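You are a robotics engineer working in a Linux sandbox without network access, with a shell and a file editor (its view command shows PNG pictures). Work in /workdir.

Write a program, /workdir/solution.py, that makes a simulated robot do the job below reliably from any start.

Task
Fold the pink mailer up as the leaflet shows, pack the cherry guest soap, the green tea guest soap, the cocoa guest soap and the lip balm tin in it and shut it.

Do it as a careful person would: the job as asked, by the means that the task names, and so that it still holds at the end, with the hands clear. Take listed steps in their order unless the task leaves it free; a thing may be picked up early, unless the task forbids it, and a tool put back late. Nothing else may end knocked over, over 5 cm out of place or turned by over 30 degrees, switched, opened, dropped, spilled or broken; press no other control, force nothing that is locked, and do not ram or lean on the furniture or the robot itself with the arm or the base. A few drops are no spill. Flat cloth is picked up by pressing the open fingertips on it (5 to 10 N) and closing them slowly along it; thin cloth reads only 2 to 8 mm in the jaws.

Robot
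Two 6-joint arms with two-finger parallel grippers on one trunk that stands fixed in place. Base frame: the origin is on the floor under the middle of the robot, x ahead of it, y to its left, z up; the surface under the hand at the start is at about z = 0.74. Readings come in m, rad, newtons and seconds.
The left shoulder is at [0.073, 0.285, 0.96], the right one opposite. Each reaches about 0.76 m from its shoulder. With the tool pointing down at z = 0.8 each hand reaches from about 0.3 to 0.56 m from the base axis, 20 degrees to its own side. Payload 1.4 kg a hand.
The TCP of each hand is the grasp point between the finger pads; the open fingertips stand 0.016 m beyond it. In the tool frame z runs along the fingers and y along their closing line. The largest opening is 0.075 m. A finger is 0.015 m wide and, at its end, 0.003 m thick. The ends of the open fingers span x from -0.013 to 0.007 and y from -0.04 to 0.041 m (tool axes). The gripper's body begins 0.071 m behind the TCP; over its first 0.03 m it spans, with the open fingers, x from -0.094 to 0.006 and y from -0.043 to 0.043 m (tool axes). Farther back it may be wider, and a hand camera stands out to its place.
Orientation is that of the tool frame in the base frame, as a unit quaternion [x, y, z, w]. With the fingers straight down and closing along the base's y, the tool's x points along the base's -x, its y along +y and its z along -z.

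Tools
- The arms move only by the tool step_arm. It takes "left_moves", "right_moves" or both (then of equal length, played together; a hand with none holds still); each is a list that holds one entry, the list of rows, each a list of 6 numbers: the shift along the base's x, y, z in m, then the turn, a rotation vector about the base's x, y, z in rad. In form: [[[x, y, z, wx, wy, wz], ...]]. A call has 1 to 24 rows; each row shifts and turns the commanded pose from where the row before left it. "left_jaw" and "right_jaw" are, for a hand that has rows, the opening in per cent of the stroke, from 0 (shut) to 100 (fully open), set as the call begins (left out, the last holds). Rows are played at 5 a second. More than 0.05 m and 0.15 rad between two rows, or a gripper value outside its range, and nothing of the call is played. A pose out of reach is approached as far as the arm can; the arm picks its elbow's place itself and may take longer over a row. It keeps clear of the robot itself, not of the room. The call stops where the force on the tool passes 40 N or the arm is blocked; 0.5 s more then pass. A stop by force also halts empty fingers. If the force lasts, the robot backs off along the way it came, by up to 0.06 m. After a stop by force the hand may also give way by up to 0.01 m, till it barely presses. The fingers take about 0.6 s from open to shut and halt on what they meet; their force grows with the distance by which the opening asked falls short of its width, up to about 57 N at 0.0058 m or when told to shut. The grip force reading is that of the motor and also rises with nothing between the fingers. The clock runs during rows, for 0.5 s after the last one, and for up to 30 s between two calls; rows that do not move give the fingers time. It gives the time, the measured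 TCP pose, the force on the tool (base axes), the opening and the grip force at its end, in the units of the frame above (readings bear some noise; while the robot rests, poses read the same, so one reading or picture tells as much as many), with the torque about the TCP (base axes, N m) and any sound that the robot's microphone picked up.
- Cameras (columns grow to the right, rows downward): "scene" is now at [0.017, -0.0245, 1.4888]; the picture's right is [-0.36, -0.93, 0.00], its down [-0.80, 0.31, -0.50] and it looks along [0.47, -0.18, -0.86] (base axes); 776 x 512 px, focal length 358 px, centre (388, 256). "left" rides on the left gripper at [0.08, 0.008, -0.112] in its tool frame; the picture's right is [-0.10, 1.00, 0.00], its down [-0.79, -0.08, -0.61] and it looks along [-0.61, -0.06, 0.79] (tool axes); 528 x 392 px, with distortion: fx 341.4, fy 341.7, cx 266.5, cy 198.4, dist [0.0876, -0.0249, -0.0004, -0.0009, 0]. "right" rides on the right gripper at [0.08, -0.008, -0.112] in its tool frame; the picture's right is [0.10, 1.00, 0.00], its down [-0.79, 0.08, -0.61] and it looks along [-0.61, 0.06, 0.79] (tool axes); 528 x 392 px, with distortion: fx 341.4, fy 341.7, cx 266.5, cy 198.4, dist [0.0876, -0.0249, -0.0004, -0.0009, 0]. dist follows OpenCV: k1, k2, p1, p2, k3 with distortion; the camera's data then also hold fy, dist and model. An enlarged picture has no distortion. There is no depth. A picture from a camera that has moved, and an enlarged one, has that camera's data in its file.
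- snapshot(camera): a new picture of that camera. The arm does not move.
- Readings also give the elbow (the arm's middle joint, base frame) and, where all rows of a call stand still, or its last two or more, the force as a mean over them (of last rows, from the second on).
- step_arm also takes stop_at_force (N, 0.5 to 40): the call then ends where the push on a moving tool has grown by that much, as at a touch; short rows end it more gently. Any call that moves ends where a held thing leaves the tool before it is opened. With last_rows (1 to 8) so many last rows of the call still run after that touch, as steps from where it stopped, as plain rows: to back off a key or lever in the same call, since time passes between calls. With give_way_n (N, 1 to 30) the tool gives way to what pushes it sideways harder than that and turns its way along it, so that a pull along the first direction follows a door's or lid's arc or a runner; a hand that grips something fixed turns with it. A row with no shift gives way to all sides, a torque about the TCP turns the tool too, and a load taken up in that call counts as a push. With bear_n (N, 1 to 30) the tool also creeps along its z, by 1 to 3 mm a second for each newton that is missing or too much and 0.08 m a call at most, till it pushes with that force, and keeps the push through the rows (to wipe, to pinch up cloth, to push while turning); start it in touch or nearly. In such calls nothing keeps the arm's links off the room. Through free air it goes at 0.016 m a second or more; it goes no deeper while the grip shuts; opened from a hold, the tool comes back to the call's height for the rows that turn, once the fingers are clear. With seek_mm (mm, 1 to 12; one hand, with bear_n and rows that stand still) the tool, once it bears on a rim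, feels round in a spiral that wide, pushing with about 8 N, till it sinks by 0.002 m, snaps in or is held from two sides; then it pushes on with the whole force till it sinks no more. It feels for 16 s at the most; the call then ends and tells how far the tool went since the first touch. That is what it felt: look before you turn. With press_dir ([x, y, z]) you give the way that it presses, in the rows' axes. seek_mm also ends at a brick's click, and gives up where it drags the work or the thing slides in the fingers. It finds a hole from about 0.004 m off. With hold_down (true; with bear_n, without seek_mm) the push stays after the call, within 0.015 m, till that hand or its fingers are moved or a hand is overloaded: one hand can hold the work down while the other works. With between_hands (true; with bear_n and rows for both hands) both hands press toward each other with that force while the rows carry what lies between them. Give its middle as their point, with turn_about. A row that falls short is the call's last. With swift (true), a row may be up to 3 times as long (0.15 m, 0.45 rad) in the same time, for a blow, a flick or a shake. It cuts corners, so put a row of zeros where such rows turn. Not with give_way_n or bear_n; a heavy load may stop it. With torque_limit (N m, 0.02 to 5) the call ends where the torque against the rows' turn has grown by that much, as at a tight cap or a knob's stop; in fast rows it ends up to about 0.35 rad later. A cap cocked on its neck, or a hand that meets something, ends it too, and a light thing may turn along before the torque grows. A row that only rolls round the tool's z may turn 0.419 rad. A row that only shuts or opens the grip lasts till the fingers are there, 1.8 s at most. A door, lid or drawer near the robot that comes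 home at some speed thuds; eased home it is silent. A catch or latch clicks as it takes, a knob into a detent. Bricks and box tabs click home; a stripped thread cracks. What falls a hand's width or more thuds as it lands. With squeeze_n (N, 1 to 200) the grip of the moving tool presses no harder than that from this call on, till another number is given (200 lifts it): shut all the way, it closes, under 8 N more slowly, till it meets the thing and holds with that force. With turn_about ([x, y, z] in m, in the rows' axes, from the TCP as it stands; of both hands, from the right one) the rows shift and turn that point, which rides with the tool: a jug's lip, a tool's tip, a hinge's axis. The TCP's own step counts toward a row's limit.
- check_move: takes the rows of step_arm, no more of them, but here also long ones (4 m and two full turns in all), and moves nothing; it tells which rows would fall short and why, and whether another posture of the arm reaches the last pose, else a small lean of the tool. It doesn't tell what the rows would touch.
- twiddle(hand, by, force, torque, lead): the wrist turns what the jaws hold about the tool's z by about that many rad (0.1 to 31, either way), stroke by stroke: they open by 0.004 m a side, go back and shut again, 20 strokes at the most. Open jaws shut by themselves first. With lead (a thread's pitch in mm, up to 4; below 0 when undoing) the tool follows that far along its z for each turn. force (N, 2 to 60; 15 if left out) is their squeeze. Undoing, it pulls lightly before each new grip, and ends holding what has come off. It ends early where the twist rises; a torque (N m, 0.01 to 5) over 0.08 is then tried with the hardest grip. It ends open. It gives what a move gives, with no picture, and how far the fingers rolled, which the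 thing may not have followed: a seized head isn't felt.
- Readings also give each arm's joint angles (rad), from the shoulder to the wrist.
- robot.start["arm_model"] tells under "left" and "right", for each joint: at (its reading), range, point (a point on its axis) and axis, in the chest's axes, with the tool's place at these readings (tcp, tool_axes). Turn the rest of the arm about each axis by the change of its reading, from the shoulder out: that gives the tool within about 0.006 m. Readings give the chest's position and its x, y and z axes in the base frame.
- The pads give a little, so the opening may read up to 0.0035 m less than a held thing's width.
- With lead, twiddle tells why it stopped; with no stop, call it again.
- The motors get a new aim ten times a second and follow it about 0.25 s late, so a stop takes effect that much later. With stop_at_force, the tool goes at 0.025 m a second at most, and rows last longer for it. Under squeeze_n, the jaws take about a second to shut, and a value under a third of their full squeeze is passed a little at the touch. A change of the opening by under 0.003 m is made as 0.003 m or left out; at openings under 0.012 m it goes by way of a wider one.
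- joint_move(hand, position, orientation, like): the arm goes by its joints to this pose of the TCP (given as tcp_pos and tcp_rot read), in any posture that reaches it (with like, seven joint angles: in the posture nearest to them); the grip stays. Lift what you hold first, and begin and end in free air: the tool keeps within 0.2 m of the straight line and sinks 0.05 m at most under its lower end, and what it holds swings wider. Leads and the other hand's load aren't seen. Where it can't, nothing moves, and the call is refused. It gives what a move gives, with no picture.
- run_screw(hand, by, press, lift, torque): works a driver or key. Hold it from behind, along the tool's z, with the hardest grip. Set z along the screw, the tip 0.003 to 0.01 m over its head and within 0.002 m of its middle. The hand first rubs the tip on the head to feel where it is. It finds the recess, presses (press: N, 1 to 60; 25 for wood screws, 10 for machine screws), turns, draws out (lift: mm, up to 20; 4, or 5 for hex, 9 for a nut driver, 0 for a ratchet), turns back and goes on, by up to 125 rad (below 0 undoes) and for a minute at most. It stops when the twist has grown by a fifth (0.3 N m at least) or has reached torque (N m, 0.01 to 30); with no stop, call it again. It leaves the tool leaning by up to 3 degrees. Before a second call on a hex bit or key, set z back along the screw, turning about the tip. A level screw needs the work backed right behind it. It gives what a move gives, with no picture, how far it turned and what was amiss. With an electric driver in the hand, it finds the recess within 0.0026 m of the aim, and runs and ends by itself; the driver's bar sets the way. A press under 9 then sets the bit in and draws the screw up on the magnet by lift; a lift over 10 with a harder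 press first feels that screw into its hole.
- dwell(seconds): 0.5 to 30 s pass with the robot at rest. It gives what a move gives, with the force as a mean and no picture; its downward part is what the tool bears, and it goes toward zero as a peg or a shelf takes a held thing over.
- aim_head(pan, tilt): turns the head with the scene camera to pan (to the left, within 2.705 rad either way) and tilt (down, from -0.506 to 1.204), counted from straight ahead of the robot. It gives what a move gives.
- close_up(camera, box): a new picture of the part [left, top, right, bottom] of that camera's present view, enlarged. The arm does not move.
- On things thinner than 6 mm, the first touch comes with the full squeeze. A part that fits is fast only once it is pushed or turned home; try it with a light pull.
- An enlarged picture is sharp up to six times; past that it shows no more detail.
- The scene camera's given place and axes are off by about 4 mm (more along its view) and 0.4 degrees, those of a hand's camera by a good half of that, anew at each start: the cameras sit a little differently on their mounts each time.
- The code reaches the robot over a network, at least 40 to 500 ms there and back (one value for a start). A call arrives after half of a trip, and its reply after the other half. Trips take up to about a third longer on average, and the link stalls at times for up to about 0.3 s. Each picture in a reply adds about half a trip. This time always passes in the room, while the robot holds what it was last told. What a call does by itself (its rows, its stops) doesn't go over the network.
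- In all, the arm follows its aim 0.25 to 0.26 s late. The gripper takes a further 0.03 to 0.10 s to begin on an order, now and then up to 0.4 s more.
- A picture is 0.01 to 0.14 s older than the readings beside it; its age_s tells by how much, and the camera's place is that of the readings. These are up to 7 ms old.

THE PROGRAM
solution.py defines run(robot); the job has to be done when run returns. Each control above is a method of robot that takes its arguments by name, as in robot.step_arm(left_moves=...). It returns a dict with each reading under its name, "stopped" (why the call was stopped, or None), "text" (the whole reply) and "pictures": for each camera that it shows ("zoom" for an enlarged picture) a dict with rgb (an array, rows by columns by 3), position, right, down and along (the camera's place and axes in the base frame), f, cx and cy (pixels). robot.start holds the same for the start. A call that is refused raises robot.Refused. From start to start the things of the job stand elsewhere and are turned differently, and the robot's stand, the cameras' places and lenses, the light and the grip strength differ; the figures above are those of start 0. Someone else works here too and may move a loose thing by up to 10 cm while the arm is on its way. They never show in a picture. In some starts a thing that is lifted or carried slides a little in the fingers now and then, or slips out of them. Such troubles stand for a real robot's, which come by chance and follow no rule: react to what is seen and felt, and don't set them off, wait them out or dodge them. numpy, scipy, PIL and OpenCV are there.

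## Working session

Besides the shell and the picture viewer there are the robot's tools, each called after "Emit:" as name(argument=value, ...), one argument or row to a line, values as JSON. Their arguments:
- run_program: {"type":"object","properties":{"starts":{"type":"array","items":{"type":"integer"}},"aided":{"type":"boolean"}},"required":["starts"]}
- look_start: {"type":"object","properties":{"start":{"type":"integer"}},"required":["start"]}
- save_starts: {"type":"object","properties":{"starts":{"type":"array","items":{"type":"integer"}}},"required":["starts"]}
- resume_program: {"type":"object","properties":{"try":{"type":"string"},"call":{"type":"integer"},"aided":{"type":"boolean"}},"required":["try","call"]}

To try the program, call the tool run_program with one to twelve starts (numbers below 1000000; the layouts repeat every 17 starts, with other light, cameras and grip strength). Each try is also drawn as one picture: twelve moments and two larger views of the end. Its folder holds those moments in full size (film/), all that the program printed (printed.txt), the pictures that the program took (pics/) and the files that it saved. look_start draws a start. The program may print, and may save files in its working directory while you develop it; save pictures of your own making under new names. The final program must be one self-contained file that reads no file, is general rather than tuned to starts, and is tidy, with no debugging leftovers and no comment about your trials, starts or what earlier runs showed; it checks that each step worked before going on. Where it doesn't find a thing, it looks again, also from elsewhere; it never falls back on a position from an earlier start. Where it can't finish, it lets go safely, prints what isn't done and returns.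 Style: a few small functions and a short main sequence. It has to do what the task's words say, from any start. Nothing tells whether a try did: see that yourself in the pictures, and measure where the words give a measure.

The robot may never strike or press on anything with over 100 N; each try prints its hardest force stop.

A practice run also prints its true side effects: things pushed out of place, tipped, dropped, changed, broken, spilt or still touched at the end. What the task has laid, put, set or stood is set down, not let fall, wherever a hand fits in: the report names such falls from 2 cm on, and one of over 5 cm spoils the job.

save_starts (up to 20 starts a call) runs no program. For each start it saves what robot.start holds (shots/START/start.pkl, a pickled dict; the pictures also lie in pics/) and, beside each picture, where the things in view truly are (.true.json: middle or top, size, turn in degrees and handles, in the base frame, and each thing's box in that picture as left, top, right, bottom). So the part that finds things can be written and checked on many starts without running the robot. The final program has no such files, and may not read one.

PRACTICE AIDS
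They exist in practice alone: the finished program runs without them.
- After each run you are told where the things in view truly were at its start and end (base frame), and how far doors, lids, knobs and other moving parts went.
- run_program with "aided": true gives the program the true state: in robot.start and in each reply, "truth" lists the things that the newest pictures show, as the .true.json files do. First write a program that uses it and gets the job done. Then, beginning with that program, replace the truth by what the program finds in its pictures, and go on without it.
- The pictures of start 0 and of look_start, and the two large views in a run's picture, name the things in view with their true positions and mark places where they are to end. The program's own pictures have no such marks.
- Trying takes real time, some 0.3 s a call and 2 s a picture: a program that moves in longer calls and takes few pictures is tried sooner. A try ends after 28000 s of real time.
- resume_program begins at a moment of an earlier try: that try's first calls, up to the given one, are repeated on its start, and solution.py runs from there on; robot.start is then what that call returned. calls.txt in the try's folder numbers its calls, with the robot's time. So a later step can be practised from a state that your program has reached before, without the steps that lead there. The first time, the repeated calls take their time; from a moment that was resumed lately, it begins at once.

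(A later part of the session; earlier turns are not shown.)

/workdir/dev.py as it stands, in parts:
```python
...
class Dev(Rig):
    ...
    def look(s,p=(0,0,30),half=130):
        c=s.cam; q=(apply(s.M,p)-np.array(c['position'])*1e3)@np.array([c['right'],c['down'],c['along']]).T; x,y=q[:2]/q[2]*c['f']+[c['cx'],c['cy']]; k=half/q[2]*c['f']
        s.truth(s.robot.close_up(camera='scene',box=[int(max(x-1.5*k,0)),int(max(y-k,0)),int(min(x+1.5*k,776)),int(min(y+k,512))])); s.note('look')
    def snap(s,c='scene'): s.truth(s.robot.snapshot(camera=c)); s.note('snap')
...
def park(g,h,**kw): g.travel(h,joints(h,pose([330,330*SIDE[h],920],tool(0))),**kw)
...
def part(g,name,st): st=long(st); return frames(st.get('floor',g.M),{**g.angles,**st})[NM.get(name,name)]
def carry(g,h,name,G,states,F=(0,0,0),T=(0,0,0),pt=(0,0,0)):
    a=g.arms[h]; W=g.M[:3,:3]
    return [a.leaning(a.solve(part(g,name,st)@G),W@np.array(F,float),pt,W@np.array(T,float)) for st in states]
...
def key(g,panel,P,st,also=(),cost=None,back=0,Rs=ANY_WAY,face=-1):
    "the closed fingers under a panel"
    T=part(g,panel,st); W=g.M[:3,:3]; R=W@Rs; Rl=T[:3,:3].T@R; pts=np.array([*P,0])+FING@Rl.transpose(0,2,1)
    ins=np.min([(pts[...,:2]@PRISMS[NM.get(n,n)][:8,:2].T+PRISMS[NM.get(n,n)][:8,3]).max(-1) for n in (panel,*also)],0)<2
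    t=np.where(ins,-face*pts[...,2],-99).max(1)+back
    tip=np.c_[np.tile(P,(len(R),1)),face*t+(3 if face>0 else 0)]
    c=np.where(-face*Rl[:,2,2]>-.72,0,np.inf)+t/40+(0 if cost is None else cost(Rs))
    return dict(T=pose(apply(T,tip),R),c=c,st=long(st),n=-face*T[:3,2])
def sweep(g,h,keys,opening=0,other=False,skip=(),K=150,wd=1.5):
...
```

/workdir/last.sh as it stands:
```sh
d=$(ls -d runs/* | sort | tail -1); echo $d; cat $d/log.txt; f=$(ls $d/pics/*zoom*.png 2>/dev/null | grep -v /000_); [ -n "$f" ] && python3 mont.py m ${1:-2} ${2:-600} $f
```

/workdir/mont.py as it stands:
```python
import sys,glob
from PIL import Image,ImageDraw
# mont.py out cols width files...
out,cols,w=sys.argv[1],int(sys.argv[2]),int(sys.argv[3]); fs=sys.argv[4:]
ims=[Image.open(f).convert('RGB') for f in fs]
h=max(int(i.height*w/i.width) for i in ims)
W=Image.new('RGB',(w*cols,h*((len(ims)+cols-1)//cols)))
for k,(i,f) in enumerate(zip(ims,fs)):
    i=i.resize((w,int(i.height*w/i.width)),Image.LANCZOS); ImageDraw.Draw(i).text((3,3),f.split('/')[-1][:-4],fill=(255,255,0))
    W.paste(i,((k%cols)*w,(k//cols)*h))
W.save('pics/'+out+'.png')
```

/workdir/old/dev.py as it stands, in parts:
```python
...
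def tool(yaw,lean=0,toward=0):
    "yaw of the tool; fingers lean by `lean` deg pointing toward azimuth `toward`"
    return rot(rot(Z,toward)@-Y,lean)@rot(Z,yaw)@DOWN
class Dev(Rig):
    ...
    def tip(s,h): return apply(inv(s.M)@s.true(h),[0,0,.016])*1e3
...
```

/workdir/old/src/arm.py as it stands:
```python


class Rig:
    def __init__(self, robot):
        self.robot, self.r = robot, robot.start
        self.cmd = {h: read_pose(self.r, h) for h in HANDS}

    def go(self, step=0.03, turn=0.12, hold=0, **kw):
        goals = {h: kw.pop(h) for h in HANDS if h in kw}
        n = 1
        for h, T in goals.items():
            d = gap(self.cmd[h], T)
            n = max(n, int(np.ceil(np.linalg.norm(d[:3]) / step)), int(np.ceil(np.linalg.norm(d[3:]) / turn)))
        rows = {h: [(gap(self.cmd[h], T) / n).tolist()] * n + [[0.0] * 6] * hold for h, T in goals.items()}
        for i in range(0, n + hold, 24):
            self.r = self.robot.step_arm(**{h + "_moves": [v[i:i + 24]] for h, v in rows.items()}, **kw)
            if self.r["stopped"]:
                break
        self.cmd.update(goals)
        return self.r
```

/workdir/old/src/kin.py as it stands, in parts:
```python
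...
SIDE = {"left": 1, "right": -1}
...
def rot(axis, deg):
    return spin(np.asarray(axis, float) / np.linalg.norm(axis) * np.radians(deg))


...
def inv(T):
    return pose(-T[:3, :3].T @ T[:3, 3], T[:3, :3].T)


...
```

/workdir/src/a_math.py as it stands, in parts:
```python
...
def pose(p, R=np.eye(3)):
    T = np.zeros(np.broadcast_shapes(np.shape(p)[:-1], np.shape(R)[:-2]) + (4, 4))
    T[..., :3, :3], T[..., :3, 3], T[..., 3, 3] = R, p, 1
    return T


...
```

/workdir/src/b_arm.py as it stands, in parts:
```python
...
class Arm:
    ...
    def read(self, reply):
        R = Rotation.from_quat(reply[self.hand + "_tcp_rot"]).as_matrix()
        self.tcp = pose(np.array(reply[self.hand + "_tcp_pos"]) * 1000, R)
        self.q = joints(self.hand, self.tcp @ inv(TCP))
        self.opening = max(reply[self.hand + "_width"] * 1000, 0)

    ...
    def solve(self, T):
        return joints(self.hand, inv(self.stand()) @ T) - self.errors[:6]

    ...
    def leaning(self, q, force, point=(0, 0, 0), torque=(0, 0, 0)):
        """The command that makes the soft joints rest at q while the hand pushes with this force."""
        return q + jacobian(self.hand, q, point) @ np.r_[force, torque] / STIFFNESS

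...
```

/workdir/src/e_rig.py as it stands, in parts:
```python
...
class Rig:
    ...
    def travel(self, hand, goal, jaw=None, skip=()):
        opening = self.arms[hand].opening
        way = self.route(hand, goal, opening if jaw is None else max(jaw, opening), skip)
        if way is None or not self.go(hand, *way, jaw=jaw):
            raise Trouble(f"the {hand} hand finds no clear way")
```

Emit:
resume_program(
  try="runs/056_start14",
  call=27,
  aided=true,
)

```text
start 14: the program ran to its end; ended at 56 s after 9 calls; force stops 0; side effects: mailer front is still touched; picture: runs/057_start14/film.png
truly, at the start (base frame, m): pink mailer middle [0.412, -0.109, 0.741], turned -109.0 degrees; cherry guest soap middle [0.509, 0.232, 0.757], turned 64.0 degrees; pink mailer inside top [0.416, -0.11, 0.743], turned -109.0 degrees; green tea guest soap middle [0.419, 0.276, 0.757], turned 64.0 degrees; cocoa guest soap middle [0.371, -0.4, 0.757], turned -90.0 degrees; lip balm tin middle [0.471, -0.4, 0.757], turned -90.0 degrees; pink mailer right outer wall middle [0.367, -0.236, 0.741], turned to 0.0 degrees (shut 90.0, open 0.0); pink mailer right wall top middle [0.356, -0.269, 0.741], turned to 0.0 degrees (shut 90.0, open 0.0); pink mailer right inner wall middle [0.344, -0.302, 0.741], turned to 0.0 degrees (shut 90.0, open 0.0); pink mailer right back ear middle [0.458, -0.261, 0.741], turned to 0.0 degrees (shut 90.0, open 0.0); pink mailer right front ear middle [0.28, -0.199, 0.741], turned to -0.0 degrees (shut 90.0, open 0.0); sample board middle [0.421, -0.4, 0.744], turned -90.0 degrees; pink mailer back wall middle [0.502, -0.14, 0.741], turned to -0.0 degrees (shut 90.0, open 0.0); pink mailer front wall middle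 [0.322, -0.077, 0.741], turned to 0.0 degrees (shut 90.0, open 0.0); pink mailer right lid wing middle [0.554, -0.281, 0.741], turned to 0.0 degrees (shut 90.0, open 0.0); pink mailer left front ear middle [0.365, 0.044, 0.741], turned to -0.0 degrees (shut 90.0, open 0.0)
truly, at the end (base frame, m): pink mailer middle [0.404, -0.11, 0.742], turned -110.0 degrees; cherry guest soap middle [0.509, 0.232, 0.757], turned 64.0 degrees; pink mailer inside top [0.408, -0.111, 0.743], turned -110.0 degrees; green tea guest soap middle [0.419, 0.276, 0.757], turned 64.0 degrees; cocoa guest soap middle [0.371, -0.4, 0.757], turned -90.0 degrees; lip balm tin middle [0.471, -0.4, 0.757], turned -90.0 degrees; pink mailer front wall middle [0.343, -0.088, 0.773], turned to 87.9 degrees (shut 90.0, open 0.0); pink mailer left front ear middle [0.386, 0.033, 0.772], turned to -0.0 degrees (shut 90.0, open 0.0); pink mailer left outer wall middle [0.45, 0.017, 0.742], turned to 0.1 degrees (shut 90.0, open 0.0); pink mailer left wall top middle [0.462, 0.05, 0.742], turned to -0.0 degrees (shut 90.0, open 0.0); pink mailer back wall middle [0.481, -0.138, 0.767], turned to 55.3 degrees (shut 90.0, open 0.0); pink mailer left back ear middle [0.524, -0.016, 0.766], turned to 0.2 degrees (shut 90.0, open 0.0); pink mailer left inner wall middle [0.473, 0.082, 0.742], turned to -0.0 degrees (shut 90.0, open 0.0); pink mailer right front ear middle [0.299, -0.209, 0.772], turned to -0.0 degrees (shut 90.0, open 0.0); pink mailer right outer wall middle [0.358, -0.237, 0.742], turned to 0.0 degrees (shut 90.0, open 0.0); pink mailer lid middle [0.532, -0.156, 0.844], turned to 0.2 degrees (shut 90.0, open 0.0)
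truly, parts that move: pink mailer right outer wall turns from 90 (shut) to 0 (open) degrees: 0 at the start, -0.2 to 0.8 on the way, 0 at the end; pink mailer right wall top turns from 90 (shut) to 0 (open) degrees: 0 at the start, 0 to 0 on the way, -0 at the end; pink mailer right inner wall turns from 90 (shut) to 0 (open) degrees: 0 at the start, 0 to 0 on the way, -0 at the end; pink mailer right back ear turns from 90 (shut) to 0 (open) degrees: 0 at the start, 0 to 0 on the way, 0 at the end; pink mailer right front ear turns from 90 (shut) to 0 (open) degrees: -0 at the start, -0 to -0 on the way, -0 at the end; pink mailer back wall turns from 90 (shut) to 0 (open) degrees: -0 at the start, -0 to 137.3 on the way, 55.3 at the end; pink mailer front wall turns from 90 (shut) to 0 (open) degrees: 0 at the start, -63.6 to 88 on the way, 87.9 at the end; pink mailer right lid wing turns from 90 (shut) to 0 (open) degrees: 0 at the start, 0 to 0.1 on the way, 0.1 at the end
```

```bash
cd /workdir; sh last.sh 1 800
```

```text
runs/057_start14
143 -65 [ 21.7 203.9 101.6  30.1 293.2]
28 b143 l[162.   44.3 115.8] P[ 2.3 -0.9 -9.7] w2.2/59 F=-63.6 lo=-1.7 LID=4.6 B=137.3 lbe=-0.6 M([0.423, -0.11, 0.786], -109.0, 142)
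125 -41 [ 10.9 214.4 159.1  47.5 275.5]
110 -25 [ 23.1 201.  175.4  30.9 279.4]
29 b110 l[113.5  43.2 152.2] P[-1.3  0.1 -1. ] w2.2/59 F=-29.3 lo=-1.2 B=113.1 lbe=0.2 LID=0.4 M([0.397, -0.101, 0.801], -109.0, 113)
90 -22 [ 55.3 129.5 175.5  32.  308.2]
70 -18 [ 44.9  57.4 154.9  32.  334.1]
30 b70 l[  3.   40.9 148.5] P[ 0.3 -0.4 -2.7] w2.2/59 F=-21.3 B=72.9 M([0.351, -0.087, 0.803], -109.0, 73)
[ 35.8  24.8 132.6 129.8 352.8]
31  l[-24.3  40.9 145.2] P[ 2.4 -1.8 -5.2] w2.2/59 F=-32.9 B=75.3 M([0.353, -0.087, 0.804], -109.0, 76)
[ 34.8   6.8 110.2 111.6 356. ]
32  l[-42.1  35.9 139.1] P[  7.6  -4.2 -10.8] w2.4/59 F=-30.4 lo=0.1 B=69.4 M([0.37, -0.1, 0.802], -109.0, 70)
[ 44.7  27.4  91.8  97.2 344.9]
33  l[-73.9  40.2  85. ] P[ 2.5 -0.9 -6. ] w2.2/59 F=26.9 B=55.3 M([0.395, -0.105, 0.771], -110.0, 27)
[ 56.5  52.3  66.3  38.3 338.5]
34  l[-71.6  38.4  56.1] P[-0.4 -0.1 -3.2] w2.2/58 F=54.1 M([0.406, -0.111, 0.755], -110.0, 12)
35 fold l[-62.5  39.3  33.6] P[-1.8  1.3  0.7] w2.4/58 F=88 M([0.404, -0.11, 0.742], -110.0, 0)
36 look  
[[  0.4   0.    0.9 -96.2]
 [  0.9   0.   -0.4  41.7]
 [ -0.    1.   -0.    0.6]
 [  0.    0.    0.    1. ]]
```

```bash
cd /workdir
cat >> dev.py <<'E'

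def ear_keys(g,h,end,st={}):
    s=SIDE[h]; n=f'{h} {end} ear'; sg=1 if end=='back' else -1
    return [key(g,n,(sg*(64+hh),s*(99.8+r)),{**st,n:e},back=bk) for e,hh,r,bk in ((0,32,44,9),(0,32,44,0),(35,34,44,0),(70,36,42,0),(105,36,40,0))]
E
cat > solution.py <<'E'
exec(open('/workdir/dev.py').read())
def run(robot):
    g=Dev(robot,14,('057_start14',36)); h='left'; o='right'; arm=g.arms[o]
    for end in ('back','front'):
        n=f'{o} {end} ear'; ks=ear_keys(g,o,end); qs,c=sweep(g,o,ks,other=True)
        T=arm.tip(qs[0]); pre=arm.solve(T@pose([0,0,-35]))
        g.travel(o,pre,jaw=0); g.go(o,qs[0])
        for q,k in zip(qs[2:],ks[2:]): g.go(o,arm.leaning(q,k['n']*1.5),step=20)
        g.look((0,-80,50),130)
        g.go(o,arm.solve(arm.tip()@pose([0,0,-45])),tag='off'); g.snap()
    g.look((0,-80,50),130)
E
```

```text
(no output)
```

Emit:
resume_program(
  try="runs/057_start14",
  call=36,
  aided=true,
)

```text
start 14: the program ran to its end; ended at 74 s after 17 calls; force stops 0; side effects: mailer front is still touched; picture: runs/058_start14/film.png
truly, at the start (base frame, m): pink mailer middle [0.412, -0.109, 0.741], turned -109.0 degrees; cherry guest soap middle [0.509, 0.232, 0.757], turned 64.0 degrees; pink mailer inside top [0.416, -0.11, 0.743], turned -109.0 degrees; green tea guest soap middle [0.419, 0.276, 0.757], turned 64.0 degrees; cocoa guest soap middle [0.371, -0.4, 0.757], turned -90.0 degrees; lip balm tin middle [0.471, -0.4, 0.757], turned -90.0 degrees; pink mailer right outer wall middle [0.367, -0.236, 0.741], turned to 0.0 degrees (shut 90.0, open 0.0); pink mailer right wall top middle [0.356, -0.269, 0.741], turned to 0.0 degrees (shut 90.0, open 0.0); pink mailer right inner wall middle [0.344, -0.302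, 0.741], turned to 0.0 degrees (shut 90.0, open 0.0); pink mailer right back ear middle [0.458, -0.261, 0.741], turned to 0.0 degrees (shut 90.0, open 0.0); pink mailer right front ear middle [0.28, -0.199, 0.741], turned to -0.0 degrees (shut 90.0, open 0.0); sample board middle [0.421, -0.4, 0.744], turned -90.0 degrees; pink mailer back wall middle [0.502, -0.14, 0.741], turned to -0.0 degrees (shut 90.0, open 0.0); pink mailer front wall middle [0.322, -0.077, 0.741], turned to 0.0 degrees (shut 90.0, open 0.0); pink mailer right lid wing middle [0.554, -0.281, 0.741], turned to 0.0 degrees (shut 90.0, open 0.0); pink mailer left front ear middle [0.365, 0.044, 0.741], turned to -0.0 degrees (shut 90.0, open 0.0)
truly, at the end (base frame, m): pink mailer middle [0.403, -0.099, 0.741], turned -108.0 degrees; cherry guest soap middle [0.509, 0.232, 0.757], turned 64.0 degrees; pink mailer inside top [0.407, -0.1, 0.743], turned -108.0 degrees; green tea guest soap middle [0.419, 0.276, 0.757], turned 64.0 degrees; cocoa guest soap middle [0.371, -0.4, 0.757], turned -90.0 degrees; lip balm tin middle [0.471, -0.4, 0.757], turned -90.0 degrees; pink mailer front wall middle [0.342, -0.079, 0.773], turned to 90.4 degrees (shut 90.0, open 0.0); pink mailer right front ear middle [0.324, -0.2, 0.772], turned to 45.6 degrees (shut 90.0, open 0.0); pink mailer right outer wall middle [0.361, -0.227, 0.742], turned to 0.0 degrees (shut 90.0, open 0.0); pink mailer left front ear middle [0.383, 0.043, 0.772], turned to -0.0 degrees (shut 90.0, open 0.0); pink mailer right wall top middle [0.35, -0.261, 0.742], turned to -0.0 degrees (shut 90.0, open 0.0); pink mailer right inner wall middle [0.339, -0.293, 0.742], turned to -0.0 degrees (shut 90.0, open 0.0); pink mailer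 right back ear middle [0.431, -0.243, 0.771], turned to 12.6 degrees (shut 90.0, open 0.0); pink mailer left outer wall middle [0.445, 0.029, 0.742], turned to 0.1 degrees (shut 90.0, open 0.0); pink mailer left wall top middle [0.456, 0.062, 0.742], turned to -0.0 degrees (shut 90.0, open 0.0); pink mailer back wall middle [0.477, -0.124, 0.77], turned to 62.9 degrees (shut 90.0, open 0.0)
truly, parts that move: pink mailer right outer wall turns from 90 (shut) to 0 (open) degrees: 0 at the start, -0.2 to 0.8 on the way, 0 at the end; pink mailer right wall top turns from 90 (shut) to 0 (open) degrees: 0 at the start, 0 to 0 on the way, -0 at the end; pink mailer right inner wall turns from 90 (shut) to 0 (open) degrees: 0 at the start, 0 to 0 on the way, -0 at the end; pink mailer right back ear turns from 90 (shut) to 0 (open) degrees: 0 at the start, 0 to 30 on the way, 12.6 at the end; pink mailer right front ear turns from 90 (shut) to 0 (open) degrees: -0 at the start, -0 to 92.5 on the way, 45.6 at the end; pink mailer back wall turns from 90 (shut) to 0 (open) degrees: -0 at the start, -0 to 137.3 on the way, 62.9 at the end; pink mailer front wall turns from 90 (shut) to 0 (open) degrees: 0 at the start, -63.6 to 91.4 on the way, 90.4 at the end; pink mailer right lid wing turns from 90 (shut) to 0 (open) degrees: 0 at the start, 0 to 1.4 on the way, 1.4 at the end
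```

```bash
cd /workdir; sh last.sh 2 600
```

```text
runs/058_start14
   sweep right cost 2.3 0.4s 
       lean 30 to 100 x154 [ 44.3 176.5  30.2  10.9 173. ] 
       lean 30 to 100 x154 [ 44.9 170.1  35.3   9.8 170.1] 
       lean 40 to 100 x142 [ 44.5 163.4  38.7  12.7 176.4] 
       lean 40 to 100 x142 [ 44.3 161.   50.5  24.1 156.7] 
       lean 40 to 100 x142 [ 44.2 168.1  52.2  13.3 131.6]
37  r[ 107.1 -164.2   49.3] P[ 0.   0.9 -0.6]  M([0.404, -0.109, 0.742], -110.0, 0)
38  r[ 107.  -147.9   18.9] P[ 0.1  1.9 -1.6] 
39  r[  72.8 -141.5   33. ] P[-0.1  0.7  1.3] rbe=19.5 F=89.9 M([0.397, -0.106, 0.742], -110.0, 0)
40  r[  67.3 -125.9   48.1] P[-1.   2.   0.4] rbe=30 F=90.6 B=78.4 M([0.396, -0.104, 0.742], -110.0, 0)
41  r[  71.  -103.4   49.9] P[-1.   2.5 -0.3] rbe=14.1 F=91.2 B=90.1 M([0.395, -0.101, 0.741], -109.0, 0)
42 look  rbe=13.6 B=91
43 off r[  69.8 -130.8   78.1] P[ 0.2 -1.5  1.4] rw=1.4 rbe=12.7 B=74.3
44 snap  
   sweep right cost 1.8 0.5s 
       lean 30 to 120 x103 [ 34.6  43.8  46.7  11.2 109.5] 
       lean 30 to 120 x103 [ 36.9  52.   46.5  11.2 110.3] 
       lean 30 to 100 x123 [ 37.1  74.8  48.1  16.4 122.1] 
       lean 40 to 100 x125 [ 42.   94.4  30.2  24.  126.3] 
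       lean 40 to 100 x125 [ 42.5 105.1  30.2  25.7 107.8]
45  r[ -68.7 -157.1   65.3] P[-0.5  0.  -0.5] B=65.7
46  r[ -78.7 -145.2   35.3] P[-0.7  2.9 -2.5] 
47  r[ -48.  -139.1   32.9] P[ 1.7 -2.6  4.8] rfe=26.2 F=90.6 B=63.8 M([0.399, -0.102, 0.742], -109.0, 0)
48  r[ -41.4 -125.6   34.9] P[1.1 0.  2. ] rfe=49.1 B=62.9 M([0.403, -0.099, 0.742], -108.0, 0)
49  r[ -35.9 -104.8   35.1] P[ 0.3  5.2 -1.5] rfe=92.5
50 look  
51 off r[ -33.3 -133.1   63.8] P[-0.4 -1.2  1.1] rfe=45.6
52 snap   M([0.403, -0.099, 0.741], -108.0, 0)
53 look  
```

View /workdir/pics/m.png

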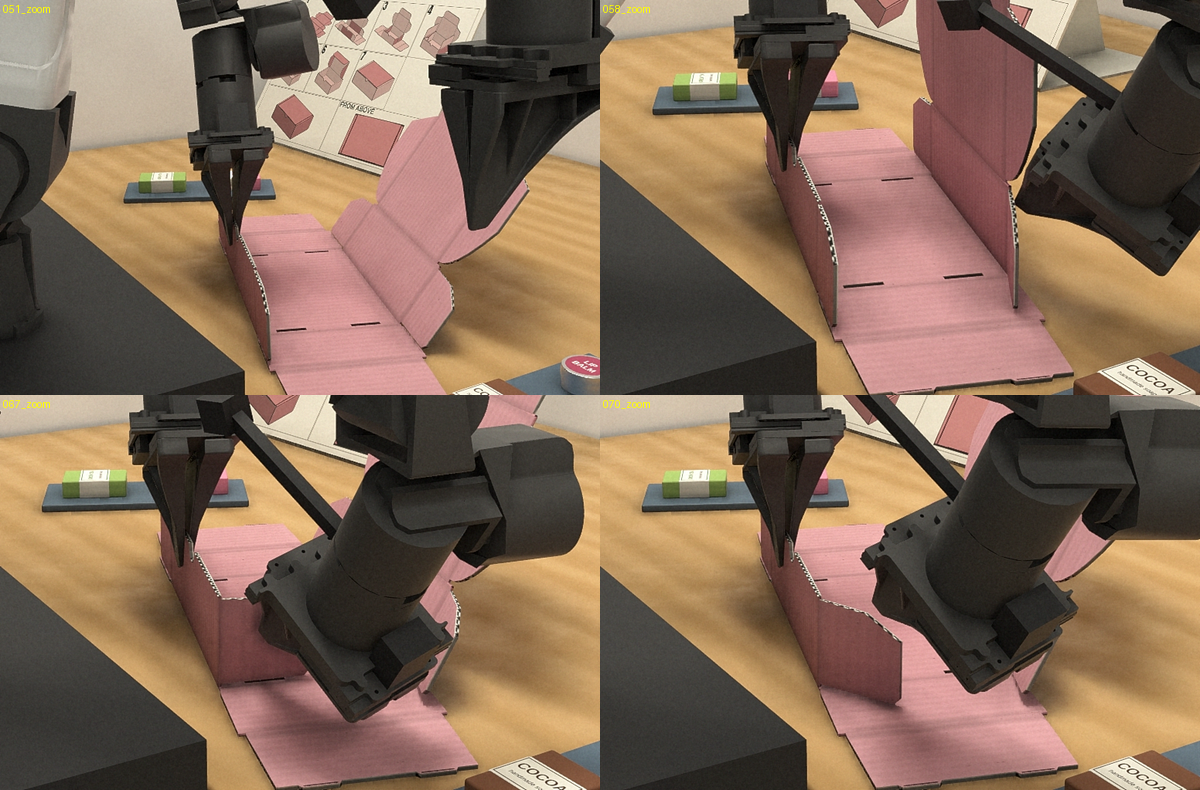

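```bash
cd /workdir
cat >> dev.py <<'E'
def ear_keys(g,h,end,st={}):
    s=SIDE[h]; n=f'{h} {end} ear'; sg=1 if end=='back' else -1; B0=g.angles['back']; e0=g.angles.get(n,0)
    return [key(g,n,(sg*(64+hh),s*(99.8+r)),{**st,n:e,**({'B':B} if sg>0 else {})},back=bk) for e,hh,r,bk,B in ((e0,28,44,10,B0),(e0,28,44,0,B0),(25,24,44,0,88),(55,24,44,0,92),(85,28,42,0,90),(120,30,40,0,85))]
def side_R(g,h,lam,pitch,yaw=0): return rot(X,-SIDE[h]*lam)@rot(Y,-pitch)@tool(yaw)
def flap(h,a,b1,b2=None): return {h+' outer':a,h+' top':b1,h+' inner':b1 if b2 is None else b2}
E
cat > solution.py <<'E'
exec(open('/workdir/dev.py').read())
def run(robot):
    g=Dev(robot,14,('058_start14',53)); h='left'; o='right'; arm=g.arms[o]; s=SIDE[o]; g.frozen=1
    G=inv(part(g,'F',{}))@g.arms[h].tip()
    g.go(h,*carry(g,h,'F',G,[{'F':90}],F=[0,0,-8]),tag='press')
    for end in ('back',):
        n=f'{o} {end} ear'; ks=ear_keys(g,o,end); qs,c=sweep(g,o,ks,other=True)
        T=arm.tip(qs[0]); pre=arm.solve(T@pose([0,0,-35]))
        g.travel(o,pre,jaw=0); g.go(o,qs[0])
        for q,k in zip(qs[2:],ks[2:]): g.go(o,arm.leaning(q,k['n']*2),step=20)
        g.look((0,-80,50),130)
        g.go(o,arm.solve(pose([0,0,45])@arm.tip()@pose([0,0,-25])),tag='off'); g.snap()
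    park(g,o)
    g.look((0,-80,50),130)
E
```

```text
(no output)
```

Emit:
resume_program(
  try="runs/058_start14",
  call=53,
  aided=true,
)

```text
start 14: the program ran to its end; ended at 89 s after 12 calls; force stops 0; side effects: mailer front is still touched; picture: runs/059_start14/film.png
truly, at the start (base frame, m): pink mailer middle [0.412, -0.109, 0.741], turned -109.0 degrees; cherry guest soap middle [0.509, 0.232, 0.757], turned 64.0 degrees; pink mailer inside top [0.416, -0.11, 0.743], turned -109.0 degrees; green tea guest soap middle [0.419, 0.276, 0.757], turned 64.0 degrees; cocoa guest soap middle [0.371, -0.4, 0.757], turned -90.0 degrees; lip balm tin middle [0.471, -0.4, 0.757], turned -90.0 degrees; pink mailer right outer wall middle [0.367, -0.236, 0.741], turned to 0.0 degrees (shut 90.0, open 0.0); pink mailer right wall top middle [0.356, -0.269, 0.741], turned to 0.0 degrees (shut 90.0, open 0.0); pink mailer right inner wall middle [0.344, -0.302, 0.741], turned to 0.0 degrees (shut 90.0, open 0.0); pink mailer right back ear middle [0.458, -0.261, 0.741], turned to 0.0 degrees (shut 90.0, open 0.0); pink mailer right front ear middle [0.28, -0.199, 0.741], turned to -0.0 degrees (shut 90.0, open 0.0); sample board middle [0.421, -0.4, 0.744], turned -90.0 degrees; pink mailer back wall middle [0.502, -0.14, 0.741], turned to -0.0 degrees (shut 90.0, open 0.0); pink mailer front wall middle [0.322, -0.077, 0.741], turned to 0.0 degrees (shut 90.0, open 0.0); pink mailer right lid wing middle [0.554, -0.281, 0.741], turned to 0.0 degrees (shut 90.0, open 0.0); pink mailer left front ear middle [0.365, 0.044, 0.741], turned to -0.0 degrees (shut 90.0, open 0.0)
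truly, at the end (base frame, m): pink mailer middle [0.403, -0.099, 0.741], turned -108.0 degrees; cherry guest soap middle [0.509, 0.232, 0.757], turned 64.0 degrees; pink mailer inside top [0.407, -0.1, 0.743], turned -108.0 degrees; green tea guest soap middle [0.419, 0.276, 0.757], turned 64.0 degrees; cocoa guest soap middle [0.371, -0.4, 0.757], turned -90.0 degrees; lip balm tin middle [0.471, -0.4, 0.757], turned -90.0 degrees; pink mailer front wall middle [0.342, -0.079, 0.773], turned to 90.3 degrees (shut 90.0, open 0.0); pink mailer left front ear middle [0.383, 0.043, 0.772], turned to -0.0 degrees (shut 90.0, open 0.0); pink mailer left outer wall middle [0.445, 0.029, 0.742], turned to 0.1 degrees (shut 90.0, open 0.0); pink mailer left wall top middle [0.456, 0.062, 0.742], turned to -0.0 degrees (shut 90.0, open 0.0); pink mailer back wall middle [0.485, -0.126, 0.764], turned to 45.7 degrees (shut 90.0, open 0.0); pink mailer right front ear middle [0.324, -0.2, 0.772], turned to 45.6 degrees (shut 90.0, open 0.0); pink mailer left back ear middle [0.524, -0.004, 0.763], turned to 0.2 degrees (shut 90.0, open 0.0); pink mailer left inner wall middle [0.467, 0.095, 0.742], turned to -0.0 degrees (shut 90.0, open 0.0); pink mailer right inner wall middle [0.339, -0.293, 0.742], turned to -0.0 degrees (shut 90.0, open 0.0); pink mailer right outer wall middle [0.361, -0.227, 0.742], turned to 0.0 degrees (shut 90.0, open 0.0)
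truly, parts that move: pink mailer right outer wall turns from 90 (shut) to 0 (open) degrees: 0 at the start, 0 to 0.1 on the way, 0 at the end; pink mailer right wall top turns from 90 (shut) to 0 (open) degrees: 0 at the start, 0 to 0 on the way, -0 at the end; pink mailer right inner wall turns from 90 (shut) to 0 (open) degrees: 0 at the start, 0 to 0 on the way, -0 at the end; pink mailer right back ear turns from 90 (shut) to 0 (open) degrees: 0 at the start, 0 to 103.4 on the way, 51.5 at the end; pink mailer right front ear turns from 90 (shut) to 0 (open) degrees: -0 at the start, -0 to 92.5 on the way, 45.6 at the end; pink mailer back wall turns from 90 (shut) to 0 (open) degrees: -0 at the start, -0 to 91 on the way, 45.7 at the end; pink mailer front wall turns from 90 (shut) to 0 (open) degrees: 0 at the start, 0 to 91.4 on the way, 90.3 at the end; pink mailer right lid wing turns from 90 (shut) to 0 (open) degrees: 0 at the start, 0 to 1.4 on the way, 1.4 at the end
```

```bash
cd /workdir; sh last.sh 2 600
```

```text
runs/059_start14
54 press l[-64.9  40.2  32.8] P[ 0.5 -0.6 -9.8] w2.4/59  M([0.403, -0.099, 0.741], -108.0, 0)
   sweep right cost 2.8 0.5s 
       lean 50 to 100 x-176 [ 34.8 136.2  34.7  12.6 213.1] 
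       lean 50 to 100 x-176 [ 34.7 128.8  39.1  10.4 204.2] 
       lean 50 to 100 x-176 [ 34.6 107.8  38.4  16.3 188.1] 
       lean 50 to 100 x-176 [ 34.4  90.9  36.8  17.4 166.3] 
       lean 60 to 100 x-175 [ 24.3  88.9  27.1  17.6 145.6] 
       lean 70 to 100 x-173 [ 14.3 100.4  13.1   9.3 137. ]
55  r[  86.8 -176.6   45. ] P[-0.3  0.2  0.9] 
56  r[  87.3 -149.7   27.4] P[-0.4  0.7  0.2] 
57  r[  46.9 -144.1   20.7] P[-1.   1.1  0.3] rbe=36.4
58  r[  25.7 -130.3   19.6] P[-0.5  1.4  0.3] rbe=55.1
59  r[  24.1 -107.8   31.4] P[0.3 2.8 0.4] rbe=80.2 B=48.7
60  r[ 27.3 -88.3  35.1] P[1.6 3.5 0.5] rbe=103.3 B=41.9
61 look  
62 off r[  30.7 -110.5   85.5] P[ 0.8  0.  -0.3] rbe=51.5
63 snap  
64  r[   9.9 -244.2  176.4] P[-0.4 -0.3 -0.5] B=45.7
65 look  
```

```bash
cd /workdir; ls; wc -l dev.py src/*.py
```

```text
G.pkl
cal_1.pkl
cal_14.pkl
calfit.py
caltest.py
dev.py
exp.py
fitcol.py
fitcol2.py
geo.py
last.sh
mont.py
offcal.py
old
pics
runs
shots
solution.py
src
start0
stiff.py
stiff2.py
stiff3.py
tab.py
topview.py
  302 dev.py
   55 src/a_math.py
  121 src/b_arm.py
   54 src/c_card.py
  113 src/e_rig.py
  645 total
```

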